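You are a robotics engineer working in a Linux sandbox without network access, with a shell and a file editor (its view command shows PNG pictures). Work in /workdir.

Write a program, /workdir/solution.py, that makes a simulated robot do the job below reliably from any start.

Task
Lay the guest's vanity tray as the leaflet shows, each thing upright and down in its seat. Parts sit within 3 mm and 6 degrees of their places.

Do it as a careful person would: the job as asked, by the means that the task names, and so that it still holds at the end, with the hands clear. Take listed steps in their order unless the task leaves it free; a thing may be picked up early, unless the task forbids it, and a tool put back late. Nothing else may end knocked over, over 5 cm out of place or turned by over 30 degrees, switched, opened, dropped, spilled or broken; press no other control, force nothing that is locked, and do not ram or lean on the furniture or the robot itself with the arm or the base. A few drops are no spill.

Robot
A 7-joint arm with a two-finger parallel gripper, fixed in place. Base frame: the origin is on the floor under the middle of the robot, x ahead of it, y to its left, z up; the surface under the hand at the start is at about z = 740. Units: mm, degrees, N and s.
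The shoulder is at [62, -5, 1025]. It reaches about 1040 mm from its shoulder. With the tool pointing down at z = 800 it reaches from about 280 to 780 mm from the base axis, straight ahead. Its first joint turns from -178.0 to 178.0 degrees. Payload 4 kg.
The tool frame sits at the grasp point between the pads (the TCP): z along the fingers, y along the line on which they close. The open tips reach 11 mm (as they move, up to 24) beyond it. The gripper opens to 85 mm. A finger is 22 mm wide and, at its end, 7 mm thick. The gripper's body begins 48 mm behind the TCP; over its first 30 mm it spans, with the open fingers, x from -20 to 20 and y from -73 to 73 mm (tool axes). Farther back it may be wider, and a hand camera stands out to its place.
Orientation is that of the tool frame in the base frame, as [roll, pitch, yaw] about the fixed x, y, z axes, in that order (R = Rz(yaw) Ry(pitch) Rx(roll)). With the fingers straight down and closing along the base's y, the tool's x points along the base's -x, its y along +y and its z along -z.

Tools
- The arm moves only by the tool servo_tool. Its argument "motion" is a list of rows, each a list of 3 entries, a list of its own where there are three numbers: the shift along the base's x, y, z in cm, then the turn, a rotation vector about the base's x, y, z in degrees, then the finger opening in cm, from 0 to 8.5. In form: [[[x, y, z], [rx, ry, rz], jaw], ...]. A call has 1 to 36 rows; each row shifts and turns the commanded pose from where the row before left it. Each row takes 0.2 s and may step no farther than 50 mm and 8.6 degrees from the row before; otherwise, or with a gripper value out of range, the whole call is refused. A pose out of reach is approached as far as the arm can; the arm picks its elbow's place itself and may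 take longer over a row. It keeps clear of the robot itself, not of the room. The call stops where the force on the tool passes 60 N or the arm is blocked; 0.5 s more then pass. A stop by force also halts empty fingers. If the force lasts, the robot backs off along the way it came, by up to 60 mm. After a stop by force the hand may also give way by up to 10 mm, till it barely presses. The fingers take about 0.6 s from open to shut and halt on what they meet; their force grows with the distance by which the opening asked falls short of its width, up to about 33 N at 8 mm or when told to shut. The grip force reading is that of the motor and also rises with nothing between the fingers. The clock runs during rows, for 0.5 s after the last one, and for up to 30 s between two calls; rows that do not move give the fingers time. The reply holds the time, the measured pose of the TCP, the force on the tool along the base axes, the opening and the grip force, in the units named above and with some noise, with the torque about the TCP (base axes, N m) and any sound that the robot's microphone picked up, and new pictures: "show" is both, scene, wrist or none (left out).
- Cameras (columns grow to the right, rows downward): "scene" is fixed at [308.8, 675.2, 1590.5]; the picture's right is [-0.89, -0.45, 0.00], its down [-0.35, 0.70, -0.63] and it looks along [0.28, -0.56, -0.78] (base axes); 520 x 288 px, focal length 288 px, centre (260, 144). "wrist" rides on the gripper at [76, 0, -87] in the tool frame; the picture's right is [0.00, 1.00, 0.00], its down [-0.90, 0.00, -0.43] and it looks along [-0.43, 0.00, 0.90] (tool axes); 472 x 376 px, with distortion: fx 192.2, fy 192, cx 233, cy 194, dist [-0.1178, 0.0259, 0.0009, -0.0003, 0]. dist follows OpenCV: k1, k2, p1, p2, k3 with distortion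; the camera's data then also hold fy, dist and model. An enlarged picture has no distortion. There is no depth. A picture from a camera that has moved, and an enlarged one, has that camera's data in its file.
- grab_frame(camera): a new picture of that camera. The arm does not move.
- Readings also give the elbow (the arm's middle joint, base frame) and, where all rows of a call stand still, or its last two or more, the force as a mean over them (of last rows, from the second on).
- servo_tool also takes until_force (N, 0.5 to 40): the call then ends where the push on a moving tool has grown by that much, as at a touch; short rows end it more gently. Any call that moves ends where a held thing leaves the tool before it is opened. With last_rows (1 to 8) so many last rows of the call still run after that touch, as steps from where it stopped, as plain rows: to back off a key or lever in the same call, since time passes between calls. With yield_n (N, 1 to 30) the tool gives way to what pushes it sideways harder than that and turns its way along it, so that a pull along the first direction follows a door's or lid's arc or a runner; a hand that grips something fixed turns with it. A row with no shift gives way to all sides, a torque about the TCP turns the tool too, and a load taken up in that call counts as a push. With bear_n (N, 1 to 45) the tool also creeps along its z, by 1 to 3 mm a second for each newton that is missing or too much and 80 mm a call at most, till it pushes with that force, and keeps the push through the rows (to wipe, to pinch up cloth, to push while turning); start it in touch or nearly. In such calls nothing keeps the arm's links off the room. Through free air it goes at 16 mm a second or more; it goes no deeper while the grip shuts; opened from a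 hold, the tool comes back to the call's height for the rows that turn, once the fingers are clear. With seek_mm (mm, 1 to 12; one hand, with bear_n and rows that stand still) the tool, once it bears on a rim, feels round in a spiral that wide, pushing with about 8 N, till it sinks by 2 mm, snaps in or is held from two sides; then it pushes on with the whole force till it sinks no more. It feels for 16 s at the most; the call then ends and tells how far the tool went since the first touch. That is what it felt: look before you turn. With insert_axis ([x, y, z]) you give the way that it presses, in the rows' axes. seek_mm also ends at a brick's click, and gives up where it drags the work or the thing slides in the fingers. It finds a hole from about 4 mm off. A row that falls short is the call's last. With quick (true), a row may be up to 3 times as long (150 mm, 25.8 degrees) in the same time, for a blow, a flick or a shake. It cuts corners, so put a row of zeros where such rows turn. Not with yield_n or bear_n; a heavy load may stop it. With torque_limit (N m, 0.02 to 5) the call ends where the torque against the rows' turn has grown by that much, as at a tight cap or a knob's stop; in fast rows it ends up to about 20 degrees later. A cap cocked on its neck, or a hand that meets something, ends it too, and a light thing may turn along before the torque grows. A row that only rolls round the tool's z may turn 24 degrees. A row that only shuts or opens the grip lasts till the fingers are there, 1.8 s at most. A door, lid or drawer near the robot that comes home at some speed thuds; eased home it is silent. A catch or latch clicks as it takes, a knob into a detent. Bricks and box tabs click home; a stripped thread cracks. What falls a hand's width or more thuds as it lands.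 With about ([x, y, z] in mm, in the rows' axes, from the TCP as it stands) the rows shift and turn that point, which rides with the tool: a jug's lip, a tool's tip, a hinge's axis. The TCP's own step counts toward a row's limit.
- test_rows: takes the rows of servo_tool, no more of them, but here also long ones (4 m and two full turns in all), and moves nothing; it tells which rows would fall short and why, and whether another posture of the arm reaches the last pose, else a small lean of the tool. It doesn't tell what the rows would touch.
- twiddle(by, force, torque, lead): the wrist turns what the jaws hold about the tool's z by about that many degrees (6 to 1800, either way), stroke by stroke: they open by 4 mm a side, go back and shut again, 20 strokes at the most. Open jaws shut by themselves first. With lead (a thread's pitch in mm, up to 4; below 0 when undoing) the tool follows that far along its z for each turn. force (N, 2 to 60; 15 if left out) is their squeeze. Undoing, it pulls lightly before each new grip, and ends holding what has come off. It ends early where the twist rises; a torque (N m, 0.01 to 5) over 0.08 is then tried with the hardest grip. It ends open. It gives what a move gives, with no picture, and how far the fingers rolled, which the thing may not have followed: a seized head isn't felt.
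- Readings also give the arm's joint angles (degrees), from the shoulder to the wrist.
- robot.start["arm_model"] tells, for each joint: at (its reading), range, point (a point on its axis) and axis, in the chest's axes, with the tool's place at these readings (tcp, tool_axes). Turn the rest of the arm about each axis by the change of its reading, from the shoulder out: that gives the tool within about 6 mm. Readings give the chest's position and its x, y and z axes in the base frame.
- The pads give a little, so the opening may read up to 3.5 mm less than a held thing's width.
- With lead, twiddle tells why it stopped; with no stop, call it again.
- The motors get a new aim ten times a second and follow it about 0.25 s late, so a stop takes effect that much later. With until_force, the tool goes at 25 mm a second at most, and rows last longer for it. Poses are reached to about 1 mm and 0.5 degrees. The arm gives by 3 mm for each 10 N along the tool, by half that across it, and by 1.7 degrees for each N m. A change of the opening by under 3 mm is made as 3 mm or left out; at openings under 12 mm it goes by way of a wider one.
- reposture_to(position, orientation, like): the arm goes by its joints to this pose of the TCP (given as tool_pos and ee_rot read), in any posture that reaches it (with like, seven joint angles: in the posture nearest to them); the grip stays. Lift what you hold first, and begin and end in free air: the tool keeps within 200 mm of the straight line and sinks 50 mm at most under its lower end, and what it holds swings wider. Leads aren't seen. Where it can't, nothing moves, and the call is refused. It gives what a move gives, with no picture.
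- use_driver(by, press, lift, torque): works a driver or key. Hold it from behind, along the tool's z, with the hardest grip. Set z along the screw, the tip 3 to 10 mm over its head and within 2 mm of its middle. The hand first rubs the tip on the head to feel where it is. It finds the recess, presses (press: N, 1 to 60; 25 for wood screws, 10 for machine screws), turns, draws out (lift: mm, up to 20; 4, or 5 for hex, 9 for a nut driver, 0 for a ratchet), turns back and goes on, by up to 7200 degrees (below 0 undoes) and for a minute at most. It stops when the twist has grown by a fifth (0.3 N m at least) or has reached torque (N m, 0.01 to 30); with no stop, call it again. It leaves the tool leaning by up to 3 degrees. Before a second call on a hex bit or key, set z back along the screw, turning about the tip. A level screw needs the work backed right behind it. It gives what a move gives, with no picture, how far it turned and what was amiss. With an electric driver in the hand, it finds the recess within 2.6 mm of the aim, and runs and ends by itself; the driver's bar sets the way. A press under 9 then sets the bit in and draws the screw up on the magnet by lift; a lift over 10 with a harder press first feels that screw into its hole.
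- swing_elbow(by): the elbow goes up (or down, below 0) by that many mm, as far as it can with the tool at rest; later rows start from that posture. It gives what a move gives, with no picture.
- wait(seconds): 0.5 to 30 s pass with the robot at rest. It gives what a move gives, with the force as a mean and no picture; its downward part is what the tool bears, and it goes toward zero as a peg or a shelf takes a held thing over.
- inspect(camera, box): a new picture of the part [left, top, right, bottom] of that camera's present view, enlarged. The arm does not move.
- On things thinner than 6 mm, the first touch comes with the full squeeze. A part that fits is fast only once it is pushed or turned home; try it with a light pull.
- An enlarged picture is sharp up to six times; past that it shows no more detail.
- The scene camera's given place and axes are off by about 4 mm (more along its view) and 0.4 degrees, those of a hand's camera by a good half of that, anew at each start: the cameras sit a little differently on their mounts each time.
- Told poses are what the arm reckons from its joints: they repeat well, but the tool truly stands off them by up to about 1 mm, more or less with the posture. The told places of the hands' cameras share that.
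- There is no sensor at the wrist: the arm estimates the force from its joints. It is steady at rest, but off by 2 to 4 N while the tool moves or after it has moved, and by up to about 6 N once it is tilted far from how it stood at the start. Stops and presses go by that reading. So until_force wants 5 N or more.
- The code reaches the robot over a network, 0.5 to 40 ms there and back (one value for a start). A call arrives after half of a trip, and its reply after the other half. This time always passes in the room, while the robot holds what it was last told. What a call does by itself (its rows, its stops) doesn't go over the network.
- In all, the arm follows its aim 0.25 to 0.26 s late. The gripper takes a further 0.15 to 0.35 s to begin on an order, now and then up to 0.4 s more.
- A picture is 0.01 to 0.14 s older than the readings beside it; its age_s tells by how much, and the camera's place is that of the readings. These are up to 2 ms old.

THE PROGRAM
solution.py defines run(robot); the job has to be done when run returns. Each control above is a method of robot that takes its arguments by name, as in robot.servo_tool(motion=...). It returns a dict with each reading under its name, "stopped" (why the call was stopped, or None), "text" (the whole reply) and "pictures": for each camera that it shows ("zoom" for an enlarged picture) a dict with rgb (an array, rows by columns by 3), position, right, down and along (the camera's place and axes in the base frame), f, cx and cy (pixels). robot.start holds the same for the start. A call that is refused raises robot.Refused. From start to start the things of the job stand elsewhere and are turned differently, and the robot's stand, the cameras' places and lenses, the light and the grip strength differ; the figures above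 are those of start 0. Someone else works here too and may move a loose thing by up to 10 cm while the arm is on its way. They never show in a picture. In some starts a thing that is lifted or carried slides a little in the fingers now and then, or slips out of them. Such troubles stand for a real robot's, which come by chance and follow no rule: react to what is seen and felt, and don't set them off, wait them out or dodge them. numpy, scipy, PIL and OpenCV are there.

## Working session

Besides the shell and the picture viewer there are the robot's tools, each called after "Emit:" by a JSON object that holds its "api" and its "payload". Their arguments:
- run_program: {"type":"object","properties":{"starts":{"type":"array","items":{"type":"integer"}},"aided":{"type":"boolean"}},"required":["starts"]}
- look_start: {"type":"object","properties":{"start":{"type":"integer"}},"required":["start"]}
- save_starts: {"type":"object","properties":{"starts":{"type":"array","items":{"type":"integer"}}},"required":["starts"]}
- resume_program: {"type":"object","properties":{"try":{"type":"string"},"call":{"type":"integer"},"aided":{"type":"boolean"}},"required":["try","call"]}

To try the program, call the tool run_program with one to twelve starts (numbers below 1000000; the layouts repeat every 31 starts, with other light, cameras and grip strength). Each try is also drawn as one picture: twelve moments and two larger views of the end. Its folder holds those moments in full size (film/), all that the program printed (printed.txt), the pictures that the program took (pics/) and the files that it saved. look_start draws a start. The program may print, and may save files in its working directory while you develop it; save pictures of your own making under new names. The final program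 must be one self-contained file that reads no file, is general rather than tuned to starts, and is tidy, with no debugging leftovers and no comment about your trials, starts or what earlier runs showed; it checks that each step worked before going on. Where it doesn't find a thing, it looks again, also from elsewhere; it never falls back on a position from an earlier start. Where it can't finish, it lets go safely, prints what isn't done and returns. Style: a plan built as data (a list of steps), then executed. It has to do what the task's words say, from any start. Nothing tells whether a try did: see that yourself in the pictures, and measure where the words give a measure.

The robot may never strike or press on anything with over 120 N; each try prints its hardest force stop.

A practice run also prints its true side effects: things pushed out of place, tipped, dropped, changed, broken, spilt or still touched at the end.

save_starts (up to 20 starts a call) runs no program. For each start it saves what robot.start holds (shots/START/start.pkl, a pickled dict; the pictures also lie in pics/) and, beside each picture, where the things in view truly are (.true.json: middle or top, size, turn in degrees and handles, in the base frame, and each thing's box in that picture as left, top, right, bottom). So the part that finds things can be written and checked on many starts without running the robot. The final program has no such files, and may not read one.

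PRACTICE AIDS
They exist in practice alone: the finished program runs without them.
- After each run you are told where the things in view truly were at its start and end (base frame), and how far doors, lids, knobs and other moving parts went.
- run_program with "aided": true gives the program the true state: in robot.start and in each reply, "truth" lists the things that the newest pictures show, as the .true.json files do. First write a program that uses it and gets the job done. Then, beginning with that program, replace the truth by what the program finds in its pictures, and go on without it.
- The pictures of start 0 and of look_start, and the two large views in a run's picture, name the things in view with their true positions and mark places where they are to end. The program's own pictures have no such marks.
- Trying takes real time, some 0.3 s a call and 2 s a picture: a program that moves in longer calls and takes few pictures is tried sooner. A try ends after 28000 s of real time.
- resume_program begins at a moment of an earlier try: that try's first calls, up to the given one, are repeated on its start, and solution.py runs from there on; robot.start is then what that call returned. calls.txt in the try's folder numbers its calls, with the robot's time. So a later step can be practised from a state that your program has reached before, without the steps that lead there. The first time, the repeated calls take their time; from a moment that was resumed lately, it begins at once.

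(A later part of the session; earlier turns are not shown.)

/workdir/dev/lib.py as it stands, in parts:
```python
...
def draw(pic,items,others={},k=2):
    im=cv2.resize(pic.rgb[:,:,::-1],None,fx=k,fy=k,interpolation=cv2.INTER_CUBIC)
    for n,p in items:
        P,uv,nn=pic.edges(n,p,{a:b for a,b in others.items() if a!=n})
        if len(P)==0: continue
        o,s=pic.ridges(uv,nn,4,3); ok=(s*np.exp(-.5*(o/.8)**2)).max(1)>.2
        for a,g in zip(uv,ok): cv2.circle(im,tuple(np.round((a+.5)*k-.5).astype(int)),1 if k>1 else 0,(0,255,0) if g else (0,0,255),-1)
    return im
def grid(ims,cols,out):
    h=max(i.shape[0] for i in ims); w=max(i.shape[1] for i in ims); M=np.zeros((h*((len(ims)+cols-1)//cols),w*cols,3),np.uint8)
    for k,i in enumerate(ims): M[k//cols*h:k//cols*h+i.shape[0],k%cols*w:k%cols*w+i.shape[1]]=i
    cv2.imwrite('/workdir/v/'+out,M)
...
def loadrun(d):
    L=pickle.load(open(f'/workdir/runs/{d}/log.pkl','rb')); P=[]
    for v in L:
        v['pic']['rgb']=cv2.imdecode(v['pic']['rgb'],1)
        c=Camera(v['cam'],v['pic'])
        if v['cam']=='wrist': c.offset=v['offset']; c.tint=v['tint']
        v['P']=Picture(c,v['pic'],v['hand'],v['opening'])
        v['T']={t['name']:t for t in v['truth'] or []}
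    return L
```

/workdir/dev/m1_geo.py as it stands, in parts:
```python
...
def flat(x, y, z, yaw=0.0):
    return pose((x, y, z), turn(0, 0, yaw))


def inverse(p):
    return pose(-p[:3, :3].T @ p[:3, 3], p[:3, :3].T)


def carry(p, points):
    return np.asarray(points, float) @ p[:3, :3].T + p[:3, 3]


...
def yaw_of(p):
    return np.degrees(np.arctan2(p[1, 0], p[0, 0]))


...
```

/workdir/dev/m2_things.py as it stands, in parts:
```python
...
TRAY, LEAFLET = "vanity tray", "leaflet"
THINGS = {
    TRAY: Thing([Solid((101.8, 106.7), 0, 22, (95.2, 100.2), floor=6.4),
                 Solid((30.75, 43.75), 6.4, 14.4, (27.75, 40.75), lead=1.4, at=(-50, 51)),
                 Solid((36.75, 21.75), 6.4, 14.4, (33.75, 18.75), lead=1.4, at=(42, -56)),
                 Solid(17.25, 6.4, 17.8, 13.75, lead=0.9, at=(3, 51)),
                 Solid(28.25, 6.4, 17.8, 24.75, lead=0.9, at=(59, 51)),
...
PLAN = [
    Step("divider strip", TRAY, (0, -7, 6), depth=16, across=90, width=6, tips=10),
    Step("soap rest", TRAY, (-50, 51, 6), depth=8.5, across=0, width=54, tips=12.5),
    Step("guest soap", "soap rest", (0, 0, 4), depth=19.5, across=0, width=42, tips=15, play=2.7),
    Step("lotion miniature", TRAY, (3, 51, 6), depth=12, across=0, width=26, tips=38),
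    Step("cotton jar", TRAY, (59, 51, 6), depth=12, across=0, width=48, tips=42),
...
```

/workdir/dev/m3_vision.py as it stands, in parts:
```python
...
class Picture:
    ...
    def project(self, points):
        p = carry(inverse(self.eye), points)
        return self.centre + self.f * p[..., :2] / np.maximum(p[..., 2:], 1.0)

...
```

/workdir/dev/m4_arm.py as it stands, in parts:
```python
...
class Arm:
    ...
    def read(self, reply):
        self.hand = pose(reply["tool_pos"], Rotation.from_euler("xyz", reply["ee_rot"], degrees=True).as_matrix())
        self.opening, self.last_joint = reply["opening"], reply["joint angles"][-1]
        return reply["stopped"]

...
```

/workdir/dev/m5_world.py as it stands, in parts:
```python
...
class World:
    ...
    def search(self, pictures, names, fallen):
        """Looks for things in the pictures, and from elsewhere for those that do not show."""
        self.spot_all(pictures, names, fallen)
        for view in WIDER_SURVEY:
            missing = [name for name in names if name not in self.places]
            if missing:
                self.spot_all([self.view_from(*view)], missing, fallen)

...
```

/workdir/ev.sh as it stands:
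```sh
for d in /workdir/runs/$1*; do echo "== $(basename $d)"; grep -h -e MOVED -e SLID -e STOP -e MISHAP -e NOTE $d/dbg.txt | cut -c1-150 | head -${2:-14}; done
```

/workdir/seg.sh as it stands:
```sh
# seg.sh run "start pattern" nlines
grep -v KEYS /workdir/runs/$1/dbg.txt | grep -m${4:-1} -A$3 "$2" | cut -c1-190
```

Emit:
{"api": "run_program", "payload": {"starts": [1,11,12,13,14,15], "aided": true}}

```text
start 1: the program ran to its end; ended at 1646 s after 998 calls; force stops 0; side effects: none; picture: runs/011_start1/film.png
truly, at the start (base frame, mm): vanity tray middle [609.0, 213.0, 751.0], turned -89.0 degrees; divider strip middle [555.0, 433.0, 762.0], turned 170.0 degrees; soap rest middle [512.0, 532.0, 756.0], turned -100.0 degrees; guest soap middle [630.0, 511.0, 760.0], turned -100.0 degrees; lotion miniature middle [594.0, -27.0, 785.0], turned -79.0 degrees; cotton jar middle [696.0, -102.0, 780.0], turned -79.0 degrees; jar stopper middle [607.0, -120.0, 759.0], turned -79.0 degrees; pumice stone middle [528.0, -77.0, 758.0], turned -79.0 degrees; rinsing cup middle [677.0, -10.0, 786.0], turned -79.0 degrees; soap parts tray middle [565.0, 487.0, 748.0], turned -100.0 degrees
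truly, at the end (base frame, mm): vanity tray middle [610.0, 216.0, 751.0], turned -89.0 degrees; divider strip middle [602.0, 217.0, 764.0], turned -89.0 degrees; soap rest middle [660.0, 266.0, 758.0], turned -89.0 degrees; guest soap middle [658.0, 265.0, 766.0], turned -88.0 degrees; lotion miniature middle [661.0, 214.0, 787.0], turned -63.0 degrees; cotton jar middle [582.0, -101.0, 768.0], turned -9.0 degrees; jar stopper middle [575.0, -143.0, 768.0], turned 170.0 degrees; pumice stone middle [554.0, 173.0, 760.0], turned -89.0 degrees; rinsing cup middle [553.0, 266.0, 788.0], turned -48.0 degrees; soap parts tray middle [565.0, 487.0, 748.0], turned -100.0 degrees; vanity tray leaflet middle [957.0, 241.0, 873.0], turned -84.0 degrees; jar parts tray middle [613.0, -71.0, 746.0], turned -79.0 degrees
Trouble: the fingers did not close on the guest soap.
Trouble: the guest soap does not show.
Trouble: the guest soap does not show.
Trouble: the guest soap does not show.
Trouble: the cotton jar is gone from its place.
Trouble: the cotton jar cannot be made out.
Trouble: the cotton jar cannot be made out.
Trouble: the cotton jar cannot be made out.
Trouble: the arm does not get where it should.
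Trouble: the arm was stopped: stopped in row 9: the force on the tool changed by as much as was asked; the commanded pose now lies on the row's line, as far along as the tool got.
Trouble: the arm was stopped: stopped in row 6: the force on the tool changed by as much as was asked; the commanded pose now lies on the row's line, as far along as the tool got.
Trouble: the arm was stopped: stopped in row 6: the force on the tool changed by as much as was asked; the commanded pose now lies on the row's line, as far along as the tool got.
Trouble: the pumice stone could not be seated.
Trouble: the pumice stone could not be seated.
Trouble: the pumice stone could not be seated.
Not laid: guest soap, cotton jar, jar stopper, pumice stone.

start 11: the program ran to its end; ended at 308 s after 182 calls; force stops 0; side effects: none; picture: runs/011_start11/film.png
truly, at the start (base frame, mm): vanity tray middle [662.0, 14.0, 751.0], turned -94.0 degrees; divider strip middle [679.0, 263.0, 762.0], turned -154.0 degrees; soap rest middle [586.0, 318.0, 756.0], turned -64.0 degrees; guest soap middle [694.0, 370.0, 760.0], turned -64.0 degrees; lotion miniature middle [626.0, -179.0, 785.0], turned -88.0 degrees; cotton jar middle [715.0, -269.0, 780.0], turned -88.0 degrees; jar stopper middle [625.0, -273.0, 759.0], turned -88.0 degrees; pumice stone middle [553.0, -219.0, 758.0], turned -88.0 degrees; rinsing cup middle [711.0, -175.0, 786.0], turned -88.0 degrees; soap parts tray middle [655.0, 313.0, 748.0], turned -64.0 degrees
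truly, at the end (base frame, mm): vanity tray middle [663.0, 13.0, 751.0], turned -94.0 degrees; divider strip middle [657.0, 14.0, 764.0], turned -94.0 degrees; soap rest middle [718.0, 60.0, 758.0], turned -94.0 degrees; guest soap middle [718.0, 60.0, 766.0], turned -94.0 degrees; lotion miniature middle [715.0, 7.0, 787.0], turned -76.0 degrees; cotton jar middle [711.0, -49.0, 782.0], turned -2.0 degrees; jar stopper middle [711.0, -49.0, 825.0], turned -63.0 degrees; pumice stone middle [605.0, -25.0, 760.0], turned 86.0 degrees; rinsing cup middle [611.0, 67.0, 788.0], turned -61.0 degrees; soap parts tray middle [655.0, 313.0, 748.0], turned -64.0 degrees; vanity tray leaflet middle [988.0, 41.0, 873.0], turned -97.0 degrees; jar parts tray middle [638.0, -226.0, 746.0], turned -88.0 degrees
The tray is laid.

start 12: the program ran to its end; ended at 1129 s after 645 calls; force stops 0; side effects: none; picture: runs/011_start12/film.png
truly, at the start (base frame, mm): vanity tray middle [543.0, 135.0, 751.0], turned -88.0 degrees; divider strip middle [498.0, 335.0, 762.0], turned -169.0 degrees; soap rest middle [422.0, 411.0, 756.0], turned -79.0 degrees; guest soap middle [540.0, 435.0, 760.0], turned -79.0 degrees; lotion miniature middle [541.0, -86.0, 785.0], turned -86.0 degrees; cotton jar middle [633.0, -174.0, 780.0], turned -86.0 degrees; jar stopper middle [543.0, -180.0, 759.0], turned -86.0 degrees; pumice stone middle [469.0, -128.0, 758.0], turned -86.0 degrees; rinsing cup middle [626.0, -80.0, 786.0], turned -86.0 degrees; soap parts tray middle [488.0, 388.0, 748.0], turned -79.0 degrees
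truly, at the end (base frame, mm): vanity tray middle [530.0, 135.0, 751.0], turned -89.0 degrees; divider strip middle [522.0, 135.0, 764.0], turned -89.0 degrees; soap rest middle [580.0, 186.0, 758.0], turned -89.0 degrees; guest soap middle [582.0, 187.0, 766.0], turned -88.0 degrees; lotion miniature middle [581.0, 133.0, 787.0], turned -68.0 degrees; cotton jar middle [581.0, 77.0, 782.0], turned 0.0 degrees; jar stopper middle [582.0, 78.0, 825.0], turned -69.0 degrees; pumice stone middle [474.0, 91.0, 760.0], turned 91.0 degrees; rinsing cup middle [472.0, 184.0, 788.0], turned -58.0 degrees; jar parts tray middle [555.0, -132.0, 746.0], turned -86.0 degrees; soap parts tray middle [488.0, 388.0, 748.0], turned -79.0 degrees; vanity tray leaflet middle [885.0, 191.0, 873.0], turned -73.0 degrees
Trouble: the part slipped out of the fingers.
Trouble: the part slipped out of the fingers.
Trouble: the part slipped out of the fingers.
The tray is laid.

start 13: the program ran to its end; ended at 352 s after 204 calls; force stops 0; side effects: none; picture: runs/011_start13/film.png
truly, at the start (base frame, mm): vanity tray middle [718.0, 125.0, 751.0], turned -89.0 degrees; divider strip middle [640.0, 317.0, 762.0], turned -176.0 degrees; soap rest middle [573.0, 402.0, 756.0], turned -86.0 degrees; guest soap middle [693.0, 412.0, 760.0], turned -86.0 degrees; lotion miniature middle [698.0, -87.0, 785.0], turned -75.0 degrees; cotton jar middle [804.0, -156.0, 780.0], turned -75.0 degrees; jar stopper middle [717.0, -179.0, 759.0], turned -75.0 degrees; pumice stone middle [635.0, -143.0, 758.0], turned -75.0 degrees; rinsing cup middle [780.0, -65.0, 786.0], turned -75.0 degrees; jar parts tray middle [720.0, -130.0, 746.0], turned -75.0 degrees
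truly, at the end (base frame, mm): vanity tray middle [719.0, 124.0, 751.0], turned -88.0 degrees; divider strip middle [712.0, 124.0, 764.0], turned -88.0 degrees; soap rest middle [768.0, 176.0, 758.0], turned -89.0 degrees; guest soap middle [768.0, 175.0, 766.0], turned -89.0 degrees; lotion miniature middle [770.0, 122.0, 787.0], turned -58.0 degrees; cotton jar middle [771.0, 66.0, 782.0], turned 2.0 degrees; jar stopper middle [771.0, 66.0, 825.0], turned -59.0 degrees; pumice stone middle [664.0, 81.0, 760.0], turned 91.0 degrees; rinsing cup middle [662.0, 173.0, 788.0], turned -58.0 degrees; soap parts tray middle [636.0, 372.0, 748.0], turned -86.0 degrees; jar parts tray middle [720.0, -130.0, 746.0], turned -75.0 degrees; vanity tray leaflet middle [1060.0, 77.0, 873.0], turned -70.0 degrees
The tray is laid.

start 14: the program ran to its end; ended at 755 s after 435 calls; force stops 0; side effects: none; picture: runs/011_start14/film.png
truly, at the start (base frame, mm): vanity tray middle [587.0, 120.0, 751.0], turned -94.0 degrees; divider strip middle [551.0, 305.0, 762.0], turned 179.0 degrees; soap rest middle [493.0, 395.0, 756.0], turned -91.0 degrees; guest soap middle [613.0, 394.0, 760.0], turned -91.0 degrees; lotion miniature middle [610.0, -104.0, 785.0], turned -80.0 degrees; cotton jar middle [709.0, -183.0, 780.0], turned -80.0 degrees; jar stopper middle [621.0, -198.0, 759.0], turned -80.0 degrees; pumice stone middle [542.0, -153.0, 758.0], turned -80.0 degrees; rinsing cup middle [694.0, -90.0, 786.0], turned -80.0 degrees; soap parts tray middle [552.0, 360.0, 748.0], turned -91.0 degrees
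truly, at the end (base frame, mm): vanity tray middle [587.0, 120.0, 751.0], turned -94.0 degrees; divider strip middle [580.0, 121.0, 764.0], turned -94.0 degrees; soap rest middle [641.0, 167.0, 758.0], turned -94.0 degrees; guest soap middle [641.0, 166.0, 766.0], turned -95.0 degrees; lotion miniature middle [638.0, 114.0, 787.0], turned -70.0 degrees; cotton jar middle [633.0, 58.0, 782.0], turned 1.0 degrees; jar stopper middle [633.0, 58.0, 825.0], turned -85.0 degrees; pumice stone middle [528.0, 81.0, 760.0], turned 86.0 degrees; rinsing cup middle [535.0, 175.0, 788.0], turned -40.0 degrees; soap parts tray middle [552.0, 360.0, 748.0], turned -91.0 degrees; jar parts tray middle [627.0, -149.0, 746.0], turned -80.0 degrees; vanity tray leaflet middle [937.0, 23.0, 873.0], turned -81.0 degrees
Trouble: the part slipped out of the fingers.
The tray is laid.

start 15: the program ran to its end; ended at 780 s after 411 calls; force stops 0; side effects: none; picture: runs/011_start15/film.png
truly, at the start (base frame, mm): vanity tray middle [695.0, 97.0, 751.0], turned -74.0 degrees; divider strip middle [645.0, 339.0, 762.0], turned 161.0 degrees; soap rest middle [618.0, 444.0, 756.0], turned -109.0 degrees; guest soap middle [731.0, 405.0, 760.0], turned -109.0 degrees; lotion miniature middle [690.0, -137.0, 785.0], turned -81.0 degrees; cotton jar middle [789.0, -217.0, 780.0], turned -81.0 degrees; jar stopper middle [700.0, -231.0, 759.0], turned -81.0 degrees; pumice stone middle [622.0, -186.0, 758.0], turned -81.0 degrees; rinsing cup middle [774.0, -124.0, 786.0], turned -81.0 degrees
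truly, at the end (base frame, mm): vanity tray middle [694.0, 95.0, 751.0], turned -75.0 degrees; divider strip middle [688.0, 94.0, 764.0], turned 105.0 degrees; soap rest middle [730.0, 157.0, 758.0], turned -74.0 degrees; guest soap middle [730.0, 155.0, 766.0], turned -74.0 degrees; lotion miniature middle [745.0, 106.0, 787.0], turned -110.0 degrees; cotton jar middle [931.0, 43.0, 764.0], turned -156.0 degrees; jar stopper middle [759.0, 52.0, 761.0], turned -28.0 degrees; pumice stone middle [652.0, 41.0, 760.0], turned -74.0 degrees; rinsing cup middle [628.0, 129.0, 788.0], turned -51.0 degrees; soap parts tray middle [664.0, 392.0, 748.0], turned -109.0 degrees; jar parts tray middle [707.0, -182.0, 746.0], turned -81.0 degrees; vanity tray leaflet middle [1057.0, -8.0, 873.0], turned -94.0 degrees
Trouble: the jar stopper cannot be made out.
Trouble: the cotton jar cannot be made out.
Trouble: there is no room to take the cotton jar.
Trouble: there is no room to take the cotton jar.
Trouble: there is no room to take the cotton jar.
Not laid: cotton jar, jar stopper.
```

```bash
cd /workdir; bash ev.sh 011 12 | cut -c1-130; cd dev; cat > t_seat.py <<'E'
from lib import *
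import sys,os,re
for d in sorted(glob.glob('/workdir/runs/'+sys.argv[1]+'*')):
    t=open(d+'/dbg.txt').read().split('\n'); seen={}
    for i,l in enumerate(t):
        if l.startswith('seated'):
            n=l[7:]; seen[n]=seen.get(n,0)+1
            if seen[n]>int(sys.argv[2]): continue
            f=[re.search(r'q=(\S+) (\[.*?\]) yaw \S+ tilt (\S+) by (\[.*\])',x) for x in t[i+1:i+3]]
            bad='false' in t[i+3]
            if bad or n in sys.argv[3:]: print(d[-7:],n[:12],f[0][1],f[0][4],'|',f[1][1],f[1][4],f[1][3],'FALSE' if bad else '')
E
python3 t_seat.py 011 1 "guest soap" "pumice stone" "jar stopper"
```

```text
== 011_start1
      MOVED soap rest [527.0, 482.0, 756.0] yaw -101.0 tilt 0 [744.0, 768.0] was [512.0, 532.0, 756.0]
   NOTE approach false soap rest
   NOTE seated false guest soap
   NOTE lean 0 opening 66 target [435.0, 160.0, 740.0] yaw -66.9 tilt 0.0
MISHAP take the fingers did not close on the guest soap
MISHAP lay the guest soap does not show
MISHAP lay the guest soap does not show
MISHAP lay the guest soap does not show
   NOTE seated false pumice stone
   NOTE seated false cotton jar
   NOTE lean 0 opening 71.8 target [593.3, -25.8, 744.2] yaw 57.2 tilt 0.0
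      MOVED jar stopper [661.0, 157.0, 940.0] yaw -48.0 tilt 0 [925.0, 955.0] was [661.0, 157.0, 826.0]
== 011_start11
== 011_start12
   NOTE seated false divider strip
   NOTE lean -15 opening 29.4 target [423.1, -408.5, 764.3] yaw -48.4 tilt 15.0
      MOVED divider strip [420.0, -404.0, 758.0] yaw 132.0 tilt 0 [740.0, 776.0] was [420.0, -404.0, 779.0]
      SLID divider strip [-0.2, -0.6, 5.0] tilt 0 was 0
   NOTE seated false divider strip
   NOTE seated false divider strip
   NOTE seated false divider strip
MISHAP put the part slipped out of the fingers
      STOP stopped in row 4: the held thing left the tool; the commanded pose is now the measured one
MISHAP put the part slipped out of the fingers
   NOTE seated false divider strip
      STOP stopped in row 5: the held thing left the tool; the commanded pose is now the measured one
== 011_start13
   NOTE seated false pumice stone
== 011_start14
      SLID divider strip [-0.8, -0.2, 3.7] tilt 0 was 0
   NOTE seated false pumice stone
   NOTE seated false pumice stone
      STOP stopped in row 4: the held thing left the tool; the commanded pose is now the measured one
MISHAP put the part slipped out of the fingers
   NOTE seated false cotton jar
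   NOTE seated false pumice stone
      MOVED jar stopper [634.0, 59.0, 932.0] yaw -54.0 tilt 0 [917.0, 947.0] was [635.0, 59.0, 825.0]
      MOVED jar stopper [634.0, 58.0, 841.0] yaw -44.0 tilt 0 [826.0, 856.0] was [634.0, 58.0, 931.0]
      MOVED jar stopper [634.0, 58.0, 825.0] yaw -44.0 tilt 0 [810.0, 840.0] was [634.0, 58.0, 841.0]
   NOTE lean -15 opening 72.8 target [545.9, -153.7, 749.1] yaw -48.4 tilt 15.0
   NOTE seated false pumice stone
== 011_start15
   NOTE seated false cotton jar
      MOVED jar stopper [736.0, 53.0, 940.0] yaw -65.0 tilt 0 [924.0, 955.0] was [761.0, 54.0, 825.0]
      MOVED jar stopper [759.0, 54.0, 840.0] yaw -61.0 tilt 0 [825.0, 855.0] was [736.0, 51.0, 940.0]
      MOVED jar stopper [761.0, 53.0, 825.0] yaw -61.0 tilt 0 [810.0, 840.0] was [760.0, 53.0, 841.0]
   NOTE lean 15 opening 72.8 target [618.1, -183.1, 749.1] yaw 42.7 tilt 15.0
      MOVED cotton jar [760.0, 55.0, 815.0] yaw -76.0 tilt 1 [779.0, 852.0] was [760.0, 54.0, 782.0]
      MOVED cotton jar [931.0, 43.0, 764.0] yaw -156.0 tilt 90 [731.0, 797.0] was [760.0, 55.0, 815.0]
      MOVED jar stopper [759.0, 52.0, 761.0] yaw -28.0 tilt 0 [746.0, 776.0] was [759.0, 52.0, 809.0]
   NOTE seated false jar stopper
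MISHAP trace the jar stopper cannot be made out
   NOTE seated false cotton jar
MISHAP trace the cotton jar cannot be made out
_start1 guest soap 0.82/0.63 [-1.0, -1.3, 0.0] | 0.89/0.73 [-1.7, -2.1, -2.5] 3.4 FALSE
_start1 jar stopper 0.84/0.50 [-0.6, -0.5, 0.0] | 0.85/0.52 [-0.7, -0.6, -2.2] 0.9 
_start1 pumice stone 0.68/0.42 [-0.1, -1.4, 0.0] | 0.78/0.55 [-2.4, -1.9, -3.6] 4.6 FALSE
start11 guest soap 0.98/0.78 [0.3, 0.0, 0.0] | 0.99/0.80 [0.2, 0.5, -2.9] 1.5 
start11 jar stopper 0.82/0.45 [-0.2, -0.2, 0.0] | 0.83/0.48 [0.8, 0.2, -3.1] 3.2 
start11 pumice stone 0.69/0.40 [0.1, 0.4, 0.0] | 0.75/0.51 [0.9, -0.0, -1.7] 2.5 
start12 divider stri 0.64/0.43 [-0.4, 0.1, 0.0] | 0.96/0.66 [0.1, 2.0, 5.6] 3.7 FALSE
start12 guest soap 0.94/0.82 [0.3, 0.3, 0.0] | 0.94/0.83 [0.1, 0.4, -3.1] 0.6 
start12 jar stopper 0.96/0.64 [-0.8, 0.6, 0.0] | 0.95/0.66 [-0.9, 0.5, -2.5] 1.2 
start12 pumice stone 0.79/0.55 [-0.4, -1.3, 0.0] | 0.80/0.56 [2.8, 0.2, -0.5] 7.2 
start13 guest soap 0.92/0.75 [-0.6, -0.0, 0.0] | 0.92/0.76 [-0.6, 0.3, -3.1] 1.2 
start13 jar stopper 0.87/0.55 [-0.8, -0.3, 0.0] | 0.87/0.57 [-0.7, -0.6, -3.1] 1.1 
start13 pumice stone 0.69/0.40 [0.5, 0.1, 0.0] | 0.76/0.51 [1.3, 0.4, -1.8] 3.0 FALSE
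start14 guest soap 0.96/0.84 [-0.6, -0.1, 0.0] | 0.97/0.85 [-0.7, 0.1, -3.2] 1.0 
start14 jar stopper 0.92/0.61 [-0.5, -0.1, 0.0] | 0.93/0.62 [-0.4, -0.3, -3.0] 0.8 
start14 pumice stone 0.72/0.47 [0.1, 0.2, 0.0] | 0.78/0.55 [0.6, -0.5, -1.9] 2.9 
start15 guest soap 0.94/0.76 [0.3, -1.6, 0.0] | 0.94/0.79 [0.6, -2.1, -2.4] 2.3 
start15 jar stopper 0.92/0.65 [-0.0, -0.2, 0.0] | 0.92/0.67 [-0.1, -0.4, -2.8] 0.7 
start15 pumice stone 0.66/0.50 [-0.5, 0.1, 0.0] | 0.76/0.55 [1.6, 3.0, 0.0] 8.9 
```

```bash
cd /workdir/dev; cat > t_rev.py <<'E'
from lib import *
import sys
# t_rev.py run:part:k ...  crops of review views with the snug fit
ims=[]
for a in sys.argv[1:]:
    r,name,k=a.split(':'); L=loadrun(r); name=[n for n in THINGS if name in n][0]
    vs=[v for v in L if 'review' in v['stack'] and any(f[0]==name for f in v['fits'])][2*int(k):2*int(k)+2]
    tray=np.mean([v['fits'][0][1] for v in vs],0); tray=flat(*tray[:2,3],740,yaw_of(tray))
    for v in vs:
        p=v['P']; p.told=tray@inverse(v['fits'][0][1])@p.told
        f=[f for f in v['fits'] if f[0]==name][0]
        im=draw(p,[(name,f[1])],f[5],k=2); c=(p.project(carry(f[1],THINGS[name].middle))*2).astype(int)
        im=cv2.copyMakeBorder(im,300,300,300,300,0); h=150
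        ims.append(im[c[1]+300-h:c[1]+300+h,c[0]+300-h:c[0]+300+h]); print(v['T'].get(name,{}).get('centre'),np.round(carry(f[1],THINGS[name].middle),1),round(f[2],2))
grid(ims,4,'a.png')
E
python3 t_rev.py 011_start13:pumice:0 011_start1:pumice:0 011_start12:strip:0 011_start15:cotton:1 011_start1:guest:0 011_start14:cotton:1
```

```text
[665.0, 81.0, 760.0] [664.9  80.8 760. ] 0.69
[665.0, 81.0, 760.0] [664.9  80.8 760. ] 0.69
[555.0, 172.0, 760.0] [553.8 171.5 760. ] 0.68
[555.0, 172.0, 760.0] [553.8 171.5 760. ] 0.68
[537.0, 135.0, 772.0] [535.1 134.1 763.9] 0.64
[537.0, 135.0, 772.0] [535.1 134.1 763.9] 0.64
[760.0, 53.0, 782.0] [759.3  53.6 781.8] 0.82
[760.0, 53.0, 782.0] [759.3  53.6 781.8] 0.82
[659.0, 264.0, 766.0] [658.7 265.3 766. ] 0.82
[659.0, 264.0, 766.0] [658.7 265.3 766. ] 0.82
[634.0, 58.0, 782.0] [633.9  58.5 781.8] 0.86
[634.0, 58.0, 782.0] [633.9  58.5 781.8] 0.86
```

View /workdir/v/a.png

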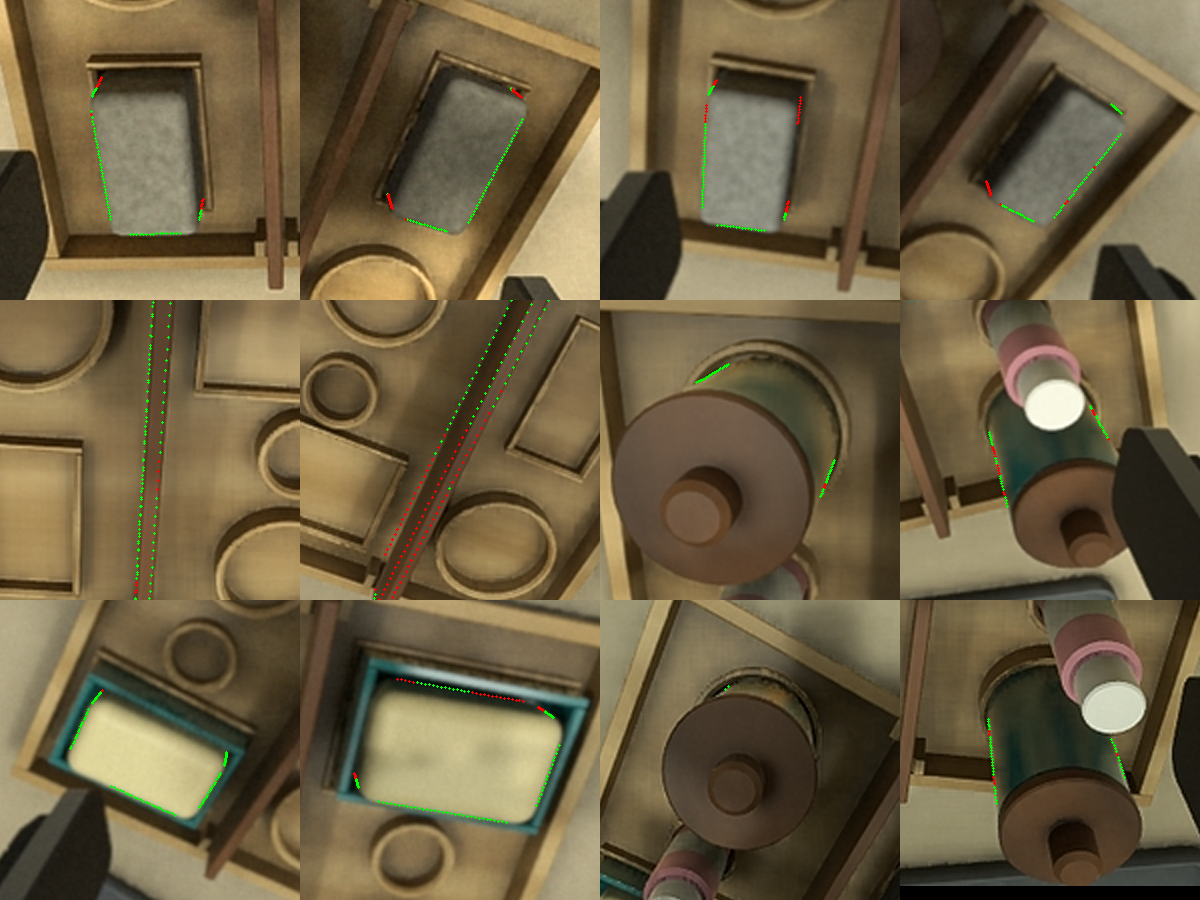

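```bash
cd /workdir; bash seg.sh 011_start12 "^approach divider strip" 42 | cut -c1-150; grep -B7 "MISHAP put the part slipped" runs/011_start12/dbg.txt | cut -c1-150 | head -20
```

```text
approach divider strip
  #13 t=34 14 [494.5, 329.3, 905.4] [-179.9, 0.0, 11.5] F [-0.3, -0.4, -1.3] op 29.7  
  #14 pic 6
      fit divider strip (5, 5, 0, 0, 0, 2.6) q=0.99/0.84 [494.8, 333.6, 740.7] yaw 11.5 tilt 0.0 by [0.8, 3.8, 0.0]
      fit divider strip (3, 3, 0, 0, 0, 1.6) q=1.00/0.83 [497.3, 334.1, 744.0] yaw 11.5 tilt 0.0 by [2.5, 0.5, 0.0]
  #15 t=35 4 [497.3, 333.4, 811.2] [-179.9, 0.1, 11.6] F [-0.6, 0.4, -1.6] op 29.7  
  #16 pic 7
      fit divider strip (5, 5, 0, 0, 0, 2.6) q=0.98/0.73 [497.4, 333.7, 744.0] yaw 11.6 tilt 0.0 by [0.1, -0.4, 0.0]
  #17 t=38 9 until=8 [497.4, 333.4, 778.7] [-179.9, 0.1, 11.6] F [0.1, 0.5, -0.5] op 29.7  
take divider strip
  #18 t=39 1 [497.3, 333.5, 778.6] [-179.9, 0.1, 11.6] F [0.3, 0.5, -0.2] op 5.9  
put divider strip
  #19 t=40 4 [497.1, 332.7, 819.3] [-179.9, 0.1, 11.6] F [1.2, -0.4, -1.3] op 5.9  
      TRUTH divider strip [499.0, 333.0, 803.0] yaw -168.0 tilt 0 [785.0, 821.0] was [499.0, 334.0, 762.0]
  #20 t=43 13 [535.4, 134.3, 819.1] [179.9, 0.0, 91.9] F [-0.2, 0.1, -0.7] op 5.9  
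      TRUTH divider strip [535.0, 136.0, 803.0] yaw -88.0 tilt 0 [784.0, 821.0] was [499.0, 333.0, 803.0]
  #21 pic 8
      fit divider strip (0, 0.6, 0, 0, 0, 0.5) q=0.94/0.70 [535.1, 134.5, 784.5] yaw 92.0 tilt 0.1 by [-0.3, -0.0, -0.0]
      fit vanity tray (2, 2, 0, 0, 0, 0.7) q=0.91/0.72 [542.5, 134.2, 740.0] yaw -88.1 tilt 0.0 by [0.0, 0.1, 0.0]
  #22 t=45 4 until=10 [536.2, 134.7, 806.9] [179.9, 0.0, 91.8] F [0.1, 0.8, -0.7] op 5.9  
      TRUTH divider strip [536.0, 136.0, 791.0] yaw -88.0 tilt 0 [772.0, 809.0] was [535.0, 136.0, 803.0]
  #23 pic 9
      fit divider strip (0, 0.6, 0, 0, 0, 0.5) q=0.95/0.68 [536.1, 134.9, 772.3] yaw 92.0 tilt 0.1 by [-0.2, -0.0, -0.0]
      fit vanity tray (2, 2, 0, 0, 0, 0.7) q=0.90/0.71 [542.7, 134.0, 740.0] yaw -88.0 tilt 0.0 by [0.2, -0.2, 0.0]
  #24 t=48 15 until=8 [536.5, 134.1, 787.9] [-180.0, -0.3, 91.8] F [-0.4, -0.3, 0.5] op 5.9 stopped in row 12 
      TRUTH divider strip [536.0, 135.0, 772.0] yaw -88.0 tilt 5 [746.0, 798.0] was [536.0, 136.0, 790.0]
  #25 pic 10
      fit divider strip (0, 0.6, 0, 0, 0, 0.5) q=0.94/0.58 [535.7, 134.5, 753.3] yaw 92.0 tilt 0.4 by [-0.8, -0.0, -0.0]
      fit vanity tray (2, 2, 0, 0, 0, 0.7) q=0.91/0.69 [542.5, 134.2, 740.0] yaw -88.0 tilt 0.0 by [-0.2, 0.2, 0.0]
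  #26 t=50 8 until=10 [536.7, 133.9, 787.7] [-180.0, -0.2, 91.8] F [0.3, -0.1, 0.3] op 5.9 stopped in row 5: 
let_go
  #27 t=51 1 [536.7, 134.0, 787.7] [179.9, -0.2, 91.9] F [0.8, 0.2, 0.5] op 16.0  
  #28 t=53 6 [536.2, 134.3, 828.4] [179.9, -0.2, 91.8] F [-0.2, -0.1, -1.4] op 16.0  
review
  #29 t=54 6 [535.9, 134.5, 904.9] [179.8, -0.2, 91.8] F [-0.8, 0.7, -2.1] op 85.1  
  #30 t=56 3 [539.1, 173.2, 904.2] [-180.0, 0.3, 95.6] F [-0.3, 1.0, -0.2] op 85.1  
  #31 pic 11
  #32 t=61 24 [558.8, 98.2, 904.9] [-179.7, 0.4, -64.5] F [-1.0, 0.9, -0.9] op 85.1  
  #33 pic 12
      fit vanity tray (3, 3, 0.7, 0.1, 0.1, 1) q=0.90/0.72 [542.6, 134.3, 739.9] yaw -88.0 tilt 0.0 by [0.1, 0.1, -0.1]
      fit vanity tray (3, 3, 0.7, 0.1, 0.1, 1) q=0.92/0.70 [542.3, 134.2, 739.9] yaw -88.1 tilt 0.0 by [-0.2, -0.0, -0.1]
seated divider strip
      fit divider strip (0.4, 0.4, 0, 0, 0, 1) q=0.64/0.43 [535.1, 134.1, 746.0] yaw -88.0 tilt 0.0 by [-0.4, 0.1, 0.0]
  #150 pic 55
      fit divider strip (5, 5, 0, 0, 0, 2.6) q=0.96/0.67 [534.0, 133.6, 746.0] yaw -87.7 tilt 0.0 by [-0.5, 0.7, 0.0]
  #151 t=268 9 until=8 [534.1, 133.7, 779.9] [-180.0, 0.0, 92.2] F [-0.1, 0.5, -0.7] op 29.7  
take divider strip
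  #152 t=269 1 [534.2, 133.8, 779.9] [-180.0, 0.0, 92.2] F [-0.3, 1.2, -0.8] op 5.9  
put divider strip
  #153 t=270 4 [534.7, 133.4, 818.4] [-180.0, 0.0, 92.2] F [-0.9, -0.1, -1.7] op 0.0  
MISHAP put the part slipped out of the fingers
--
      fit divider strip (5, 5, 0, 0, 0, 2.6) q=0.92/0.62 [533.7, 133.6, 746.0] yaw 91.9 tilt 0.0 by [-0.5, 0.7, 0.0]
  #178 t=321 9 until=8 [533.8, 133.3, 780.0] [-179.9, -0.3, 91.8] F [-0.4, -0.1, -0.7] op 29.7  
take divider strip
  #179 t=322 1 [533.7, 133.5, 779.8] [-179.9, 0.1, 91.8] F [0.2, 0.1, -0.6] op 5.9  
put divider strip
  #180 t=323 4 [533.5, 133.3, 818.0] [-179.9, 0.1, 91.8] F [0.2, 1.1, -1.8] op 0.0 stopped in row 4: 
      STOP stopped in row 4: the held thing left the tool; the commanded pose is now the measured one
MISHAP put the part slipped out of the fingers
--
      fit cotton jar (5, 5, 0, 0, 0, 0) q=0.89/0.58 [631.8, -174.0, 744.0] yaw 0.0 tilt 0.0 by [-0.5, -0.0, 0.0]
  #308 t=539 9 until=8 [632.0, -173.9, 807.1] [-179.9, -0.1, -30.1] F [-0.1, -0.1, 0.0] op 72.5  
```

```bash
cd /workdir; sed -n '22,27p' runs/011_start12/calls.txt | cut -c1-160; cat > solution.py <<'E'
def run(robot):
    def show(r):
        t=[x for x in r.get('truth') or [] if x['name'] in('divider strip','vanity tray')]
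        print(r['t'],r['tool_pos'],r['ee_rot'],r['force'],r['stopped'],[(x['centre'],x['tilt']) for x in t])
    show(robot.start)
    r=robot.servo_tool(motion=[[[0,0,0],[0,0,0],0]]*4,bear_n=10,seek_mm=2.5,insert_axis=[0,0,-1]); show(r); print(r['text'][:400])
    show(robot.wait(seconds=1))
E
```

```text
22 44.9 s servo_tool
23 45.0 s inspect
24 48.0 s servo_tool
25 48.0 s inspect
26 49.8 s servo_tool
27 50.9 s servo_tool
```

Emit:
{"api": "resume_program", "payload": {"try": "011_start12", "call": 24, "aided": true}}

```text
start 12: the program ran to its end; ended at 54 s after 2 calls; force stops 0; side effects: vanity divider is still touched; picture: runs/012_start12/film.png
truly, at the start (base frame, mm): vanity tray middle [543.0, 135.0, 751.0], turned -88.0 degrees; divider strip middle [498.0, 335.0, 762.0], turned -169.0 degrees; soap rest middle [422.0, 411.0, 756.0], turned -79.0 degrees; guest soap middle [540.0, 435.0, 760.0], turned -79.0 degrees; lotion miniature middle [541.0, -86.0, 785.0], turned -86.0 degrees; cotton jar middle [633.0, -174.0, 780.0], turned -86.0 degrees; jar stopper middle [543.0, -180.0, 759.0], turned -86.0 degrees; pumice stone middle [469.0, -128.0, 758.0], turned -86.0 degrees; rinsing cup middle [626.0, -80.0, 786.0], turned -86.0 degrees; soap parts tray middle [488.0, 388.0, 748.0], turned -79.0 degrees
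truly, at the end (base frame, mm): vanity tray middle [542.0, 134.0, 751.0], turned -88.0 degrees; divider strip middle [535.0, 133.0, 764.0], turned -88.0 degrees; soap rest middle [422.0, 411.0, 756.0], turned -79.0 degrees; lotion miniature middle [541.0, -86.0, 785.0], turned -86.0 degrees; cotton jar middle [633.0, -174.0, 780.0], turned -86.0 degrees; jar stopper middle [543.0, -180.0, 759.0], turned -86.0 degrees; pumice stone middle [469.0, -128.0, 758.0], turned -86.0 degrees; rinsing cup middle [626.0, -80.0, 786.0], turned -86.0 degrees; soap parts tray middle [488.0, 388.0, 748.0], turned -79.0 degrees; jar parts tray middle [555.0, -132.0, 746.0], turned -86.0 degrees; vanity tray leaflet middle [885.0, 191.0, 873.0], turned -73.0 degrees
48.0 [536.1, 134.1, 788.1] [180.0, -0.3, 91.8] [-0.4, -0.3, 0.5] stopped in row 12: the force on the tool changed by as much as was asked; the commanded pose now lies on the row's line, as far along as the tool got [([543.0, 135.0, 751.0], 0), ([536.0, 135.0, 772.0], 5)]
52.4 [535.6, 132.2, 779.4] [-179.6, 3.2, 91.9] [-1.4, 0.9, -1.1] stopped in row 4: it sank and bears again, or is held from two sides; the commanded pose is now the measured one [([542.0, 134.0, 751.0], 0), ([535.0, 133.0, 764.0], 0)]
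t: 52.4
tool_pos: [535.6, 132.2, 779.4]
ee_rot: [-179.6, 3.2, 91.9]
force: [-1.4, 0.9, -1.1]
mean force: [-1.83, -0.18, 6.29]
ft_torque: [-0.19, -0.1, 0.02]
opening: 5.9
grip_force: 34.0
joint angles: [6.0, 46.2, -18.3, 94.2, 23.0, 44.9, 55.9]
elbow: [361.1, 26.1, 1317.9]
joints allow a turn about the tool's z of: [300.0, -150.0]
the tool went since the first touch: [-1.0, -1.8, -8.3]
chest positi
53.9 [535.7, 132.3, 779.4] [-179.6, 3.2, 91.9] [-1.4, 0.9, -1.5] None [([542.0, 134.0, 751.0], 0), ([535.0, 133.0, 764.0], 0)]
```

```bash
cd /workdir/dev; cat > t_aim.py <<'E'
from lib import *
import sys,os
np.set_printoptions(suppress=True,precision=1,linewidth=220,sign=' ',floatmode='fixed')
R={}
for pre in sys.argv[1:]:
  for d in sorted(glob.glob('/workdir/runs/'+pre+'*')):
    L=pickle.load(open(d+'/log.pkl','rb')); done=set()
    for v in L:
        if v['held'] is None or not v['fits'] or not v['truth']: continue
        n=v['fits'][0][0]; T={t['name']:t for t in v['truth']}
        if n not in T or TRAY not in T or n in done: continue
        st=[s for s in PLAN if s.part==n][0]; fp=v['fits'][0][1]
        tf=[f for f in v['fits'] if f[0]==TRAY]
        if not tf: continue
        # believed and true offset of the part from the tray's middle
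        b=carry(fp,THINGS[n].middle)-tf[0][1][:3,3]; t=np.subtract(T[n]['centre'],T[TRAY]['centre'])
        e=(t-b); e[2]=0; R.setdefault(n,{}).setdefault(d,[]).append(v['hand'][:3,:3].T@e)
for n in R:
    E=np.array([np.mean(x[:2],0) for x in R[n].values()])[:,:2]
    print(n,len(E),'mean',E.mean(0),'sd',E.std(0)); 
    if 'strip' in n: print(E.T)
E
python3 t_aim.py 009 010 011
```

```text
divider strip 22 mean [-0.0 -0.0] sd [ 0.5  0.5]
[[-0.2 -0.4 -0.5 -0.6  0.3 -0.1 -0.5  0.9  0.3 -0.6 -0.4 -0.3 -0.6  0.4  0.6 -0.2  1.3  0.1  0.4 -0.7  0.7 -0.3]
 [ 0.1 -1.1 -0.3 -0.1 -0.3  0.1 -0.0 -0.5  0.3 -0.4  0.8  0.6 -0.3 -0.3  0.1 -0.5 -0.0  1.4 -0.5 -0.1  0.0  0.4]]
soap rest 22 mean [ 0.5  0.0] sd [ 0.5  0.4]
lotion miniature 22 mean [ 0.7  0.1] sd [ 0.6  0.5]
cotton jar 22 mean [ 0.1  0.2] sd [ 0.4  0.6]
pumice stone 22 mean [-0.6  0.1] sd [ 0.4  0.3]
rinsing cup 22 mean [ 0.3 -0.0] sd [ 0.5  0.5]
guest soap 6 mean [-0.3  0.3] sd [ 0.2  0.3]
jar stopper 6 mean [-0.4  0.3] sd [ 0.4  0.6]
```

```bash
cd /workdir; grep -n -e MOVED -e MISHAP -e NOTE -e STOP runs/011_start1/dbg.txt | sed -n '12,42p' | cut -c1-140; grep -B6 "MISHAP.*does not get where" runs/011_start1/dbg.txt | cut -c1-150
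```

```text
752:      MOVED jar stopper [661.0, 157.0, 940.0] yaw -48.0 tilt 0 [925.0, 955.0] was [661.0, 157.0, 826.0]
755:      MOVED jar stopper [591.0, -26.0, 938.0] yaw -113.0 tilt 1 [923.0, 954.0] was [661.0, 157.0, 940.0]
758:      MOVED jar stopper [592.0, -26.0, 835.0] yaw -112.0 tilt 1 [820.0, 851.0] was [591.0, -26.0, 938.0]
761:      MOVED jar stopper [592.0, -26.0, 825.0] yaw -112.0 tilt 1 [809.0, 840.0] was [592.0, -26.0, 835.0]
773:MISHAP approach the cotton jar is gone from its place
832:MISHAP trace the cotton jar cannot be made out
890:MISHAP trace the cotton jar cannot be made out
919:   NOTE seated false pumice stone
949:MISHAP trace the cotton jar cannot be made out
1022:   NOTE lean 0 opening 59.6 target [593.3, -25.8, 744.2] yaw -2.8 tilt 0.0
1044:      MOVED cotton jar [594.0, -51.0, 786.0] yaw -73.0 tilt 34 [739.0, 833.0] was [593.0, -26.0, 780.0]
1045:      MOVED jar stopper [591.0, -75.0, 822.0] yaw -127.0 tilt 33 [791.0, 852.0] was [593.0, -27.0, 824.0]
1049:MISHAP set_down the arm does not get where it should
1053:      MOVED cotton jar [592.0, -51.0, 786.0] yaw -71.0 tilt 36 [738.0, 834.0] was [594.0, -51.0, 786.0]
1054:      MOVED jar stopper [587.0, -77.0, 821.0] yaw -126.0 tilt 34 [791.0, 851.0] was [591.0, -76.0, 822.0]
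1057:      MOVED cotton jar [587.0, -88.0, 768.0] yaw -12.0 tilt 90 [738.0, 798.0] was [592.0, -51.0, 786.0]
1058:      MOVED jar stopper [577.0, -130.0, 768.0] yaw 169.0 tilt 89 [735.0, 802.0] was [587.0, -77.0, 821.0]
1061:      MOVED cotton jar [584.0, -87.0, 768.0] yaw -13.0 tilt 90 [736.0, 799.0] was [587.0, -88.0, 768.0]
1062:      MOVED jar stopper [575.0, -130.0, 768.0] yaw 169.0 tilt 89 [736.0, 801.0] was [577.0, -130.0, 768.0]
1068:MISHAP set_down the arm was stopped: stopped in row 9: the force on the tool changed by as much as was asked; the commanded pose now li
1072:      MOVED cotton jar [584.0, -89.0, 768.0] yaw -11.0 tilt 90 [737.0, 799.0] was [584.0, -87.0, 768.0]
1073:      MOVED jar stopper [576.0, -132.0, 768.0] yaw 170.0 tilt 89 [735.0, 801.0] was [574.0, -130.0, 768.0]
1078:MISHAP set_down the arm was stopped: stopped in row 6: the force on the tool changed by as much as was asked; the commanded pose now li
1085:      MOVED cotton jar [583.0, -95.0, 768.0] yaw -10.0 tilt 90 [737.0, 799.0] was [584.0, -90.0, 768.0]
1086:      MOVED jar stopper [575.0, -138.0, 768.0] yaw 170.0 tilt 90 [735.0, 801.0] was [576.0, -133.0, 768.0]
1088:MISHAP set_down the arm was stopped: stopped in row 6: the force on the tool changed by as much as was asked; the commanded pose now li
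1100:      MOVED cotton jar [582.0, -101.0, 768.0] yaw -9.0 tilt 90 [737.0, 799.0] was [583.0, -95.0, 768.0]
1101:      MOVED jar stopper [575.0, -143.0, 768.0] yaw 170.0 tilt 90 [735.0, 801.0] was [575.0, -138.0, 768.0]
1214:   NOTE seated false pumice stone
1290:   NOTE seated false pumice stone
1319:   NOTE lean 0 opening 47.6 target [676.9, -9.4, 744.0] yaw 179.1 tilt 0.0
  #462 t=814 16 [596.2, -26.2, 850.0] [179.3, -0.7, -2.6] F [1.2, 2.7, 19.0] op 38.0  
      MOVED cotton jar [594.0, -51.0, 786.0] yaw -73.0 tilt 34 [739.0, 833.0] was [593.0, -26.0, 780.0]
      MOVED jar stopper [591.0, -75.0, 822.0] yaw -127.0 tilt 33 [791.0, 852.0] was [593.0, -27.0, 824.0]
      TRUTH pumice stone [593.0, -26.0, 829.0] yaw -3.0 tilt 8 [812.0, 847.0] was [555.0, 173.0, 818.0]
  #463 t=815 3 [596.1, -25.9, 849.6] [178.9, -0.8, -2.8] F [0.1, 1.7, 37.1] op 38.0  
  #464 t=816 3 [596.2, -26.3, 849.6] [179.1, -0.7, -3.0] F [-0.6, -0.3, 55.0] op 38.0  
MISHAP set_down the arm does not get where it should
```

```bash
cd /workdir; cat > slips.sh <<'E'
for d in /workdir/runs/$1*; do grep -B5 -A7 "MISHAP.*slipped" $d/dbg.txt | grep -e "^  #.*op" -e ^take -e ^put -e MOVED -e MISHAP | grep -B${2:-2} -A${3:-1} MISHAP | grep -v MISHAP | sed "s/^/$(basename $d) /" | cut -c1-140; done
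E
bash slips.sh 011_start12 3 0 | tail -4; bash slips.sh 011_start14 3 0; grep -A14 "MISHAP.*slipped" runs/011_start14/dbg.txt | cut -c1-140; for s in 12 14; do grep -c "^take " runs/011_start$s/dbg.txt; done
```

```text
011_start12 --
011_start12   #309 t=540 1 [632.2, -173.8, 807.4] [-179.8, -0.1, -30.1] F [0.2, 0.4, 0.5] op 47.6  
011_start12 put cotton jar
011_start12   #310 t=542 9 [632.8, -174.1, 861.1] [-179.8, -0.2, -30.1] F [-0.2, 1.1, -0.9] op 38.4 stopped in row 5: 
011_start14   #224 t=382 1 [529.5, 82.3, 780.0] [-179.7, -0.1, 85.5] F [-0.1, 1.0, -0.4] op 35.8  
011_start14 put pumice stone
011_start14   #225 t=384 4 [529.5, 81.7, 812.8] [-179.8, -0.1, 85.5] F [-0.1, 1.8, -1.1] op 25.9 stopped in row 4: 
MISHAP put the part slipped out of the fingers
free_hand
  #226 t=385 1 [529.5, 81.7, 812.7] [-179.8, -0.1, 85.5] F [0.1, 2.0, -1.1] op 35.8  
  #227 t=386 6 [530.0, 81.3, 905.8] [-179.8, -0.2, 85.5] F [1.1, 0.4, -1.1] op 35.8  
take_stock
  #228 t=391 19 [488.6, -178.4, 1020.8] [179.8, -19.8, -20.0] F [1.7, 1.5, -1.2] op 85.1  
  #229 pic 79
  #230 t=393 8 [511.7, 90.5, 1020.9] [180.0, -20.1, 10.1] F [0.5, 0.6, -1.7] op 85.1  
  #231 pic 80
  #232 t=395 8 [398.7, 334.4, 1020.5] [179.8, -20.1, 40.0] F [0.8, 1.9, -0.2] op 85.1  
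  #233 pic 81
      fit vanity tray (5, 5, 0, 0, 0, 1.7) q=0.88/0.67 [588.9, 120.6, 740.0] yaw -93.9 tilt 0.0 by [1.1, -0.1, 0.0]
review
  #234 t=399 19 [604.8, 83.5, 905.1] [180.0, 0.0, -67.2] F [0.7, 1.3, -0.5] op 85.1  
  #235 pic 82
26
17
```

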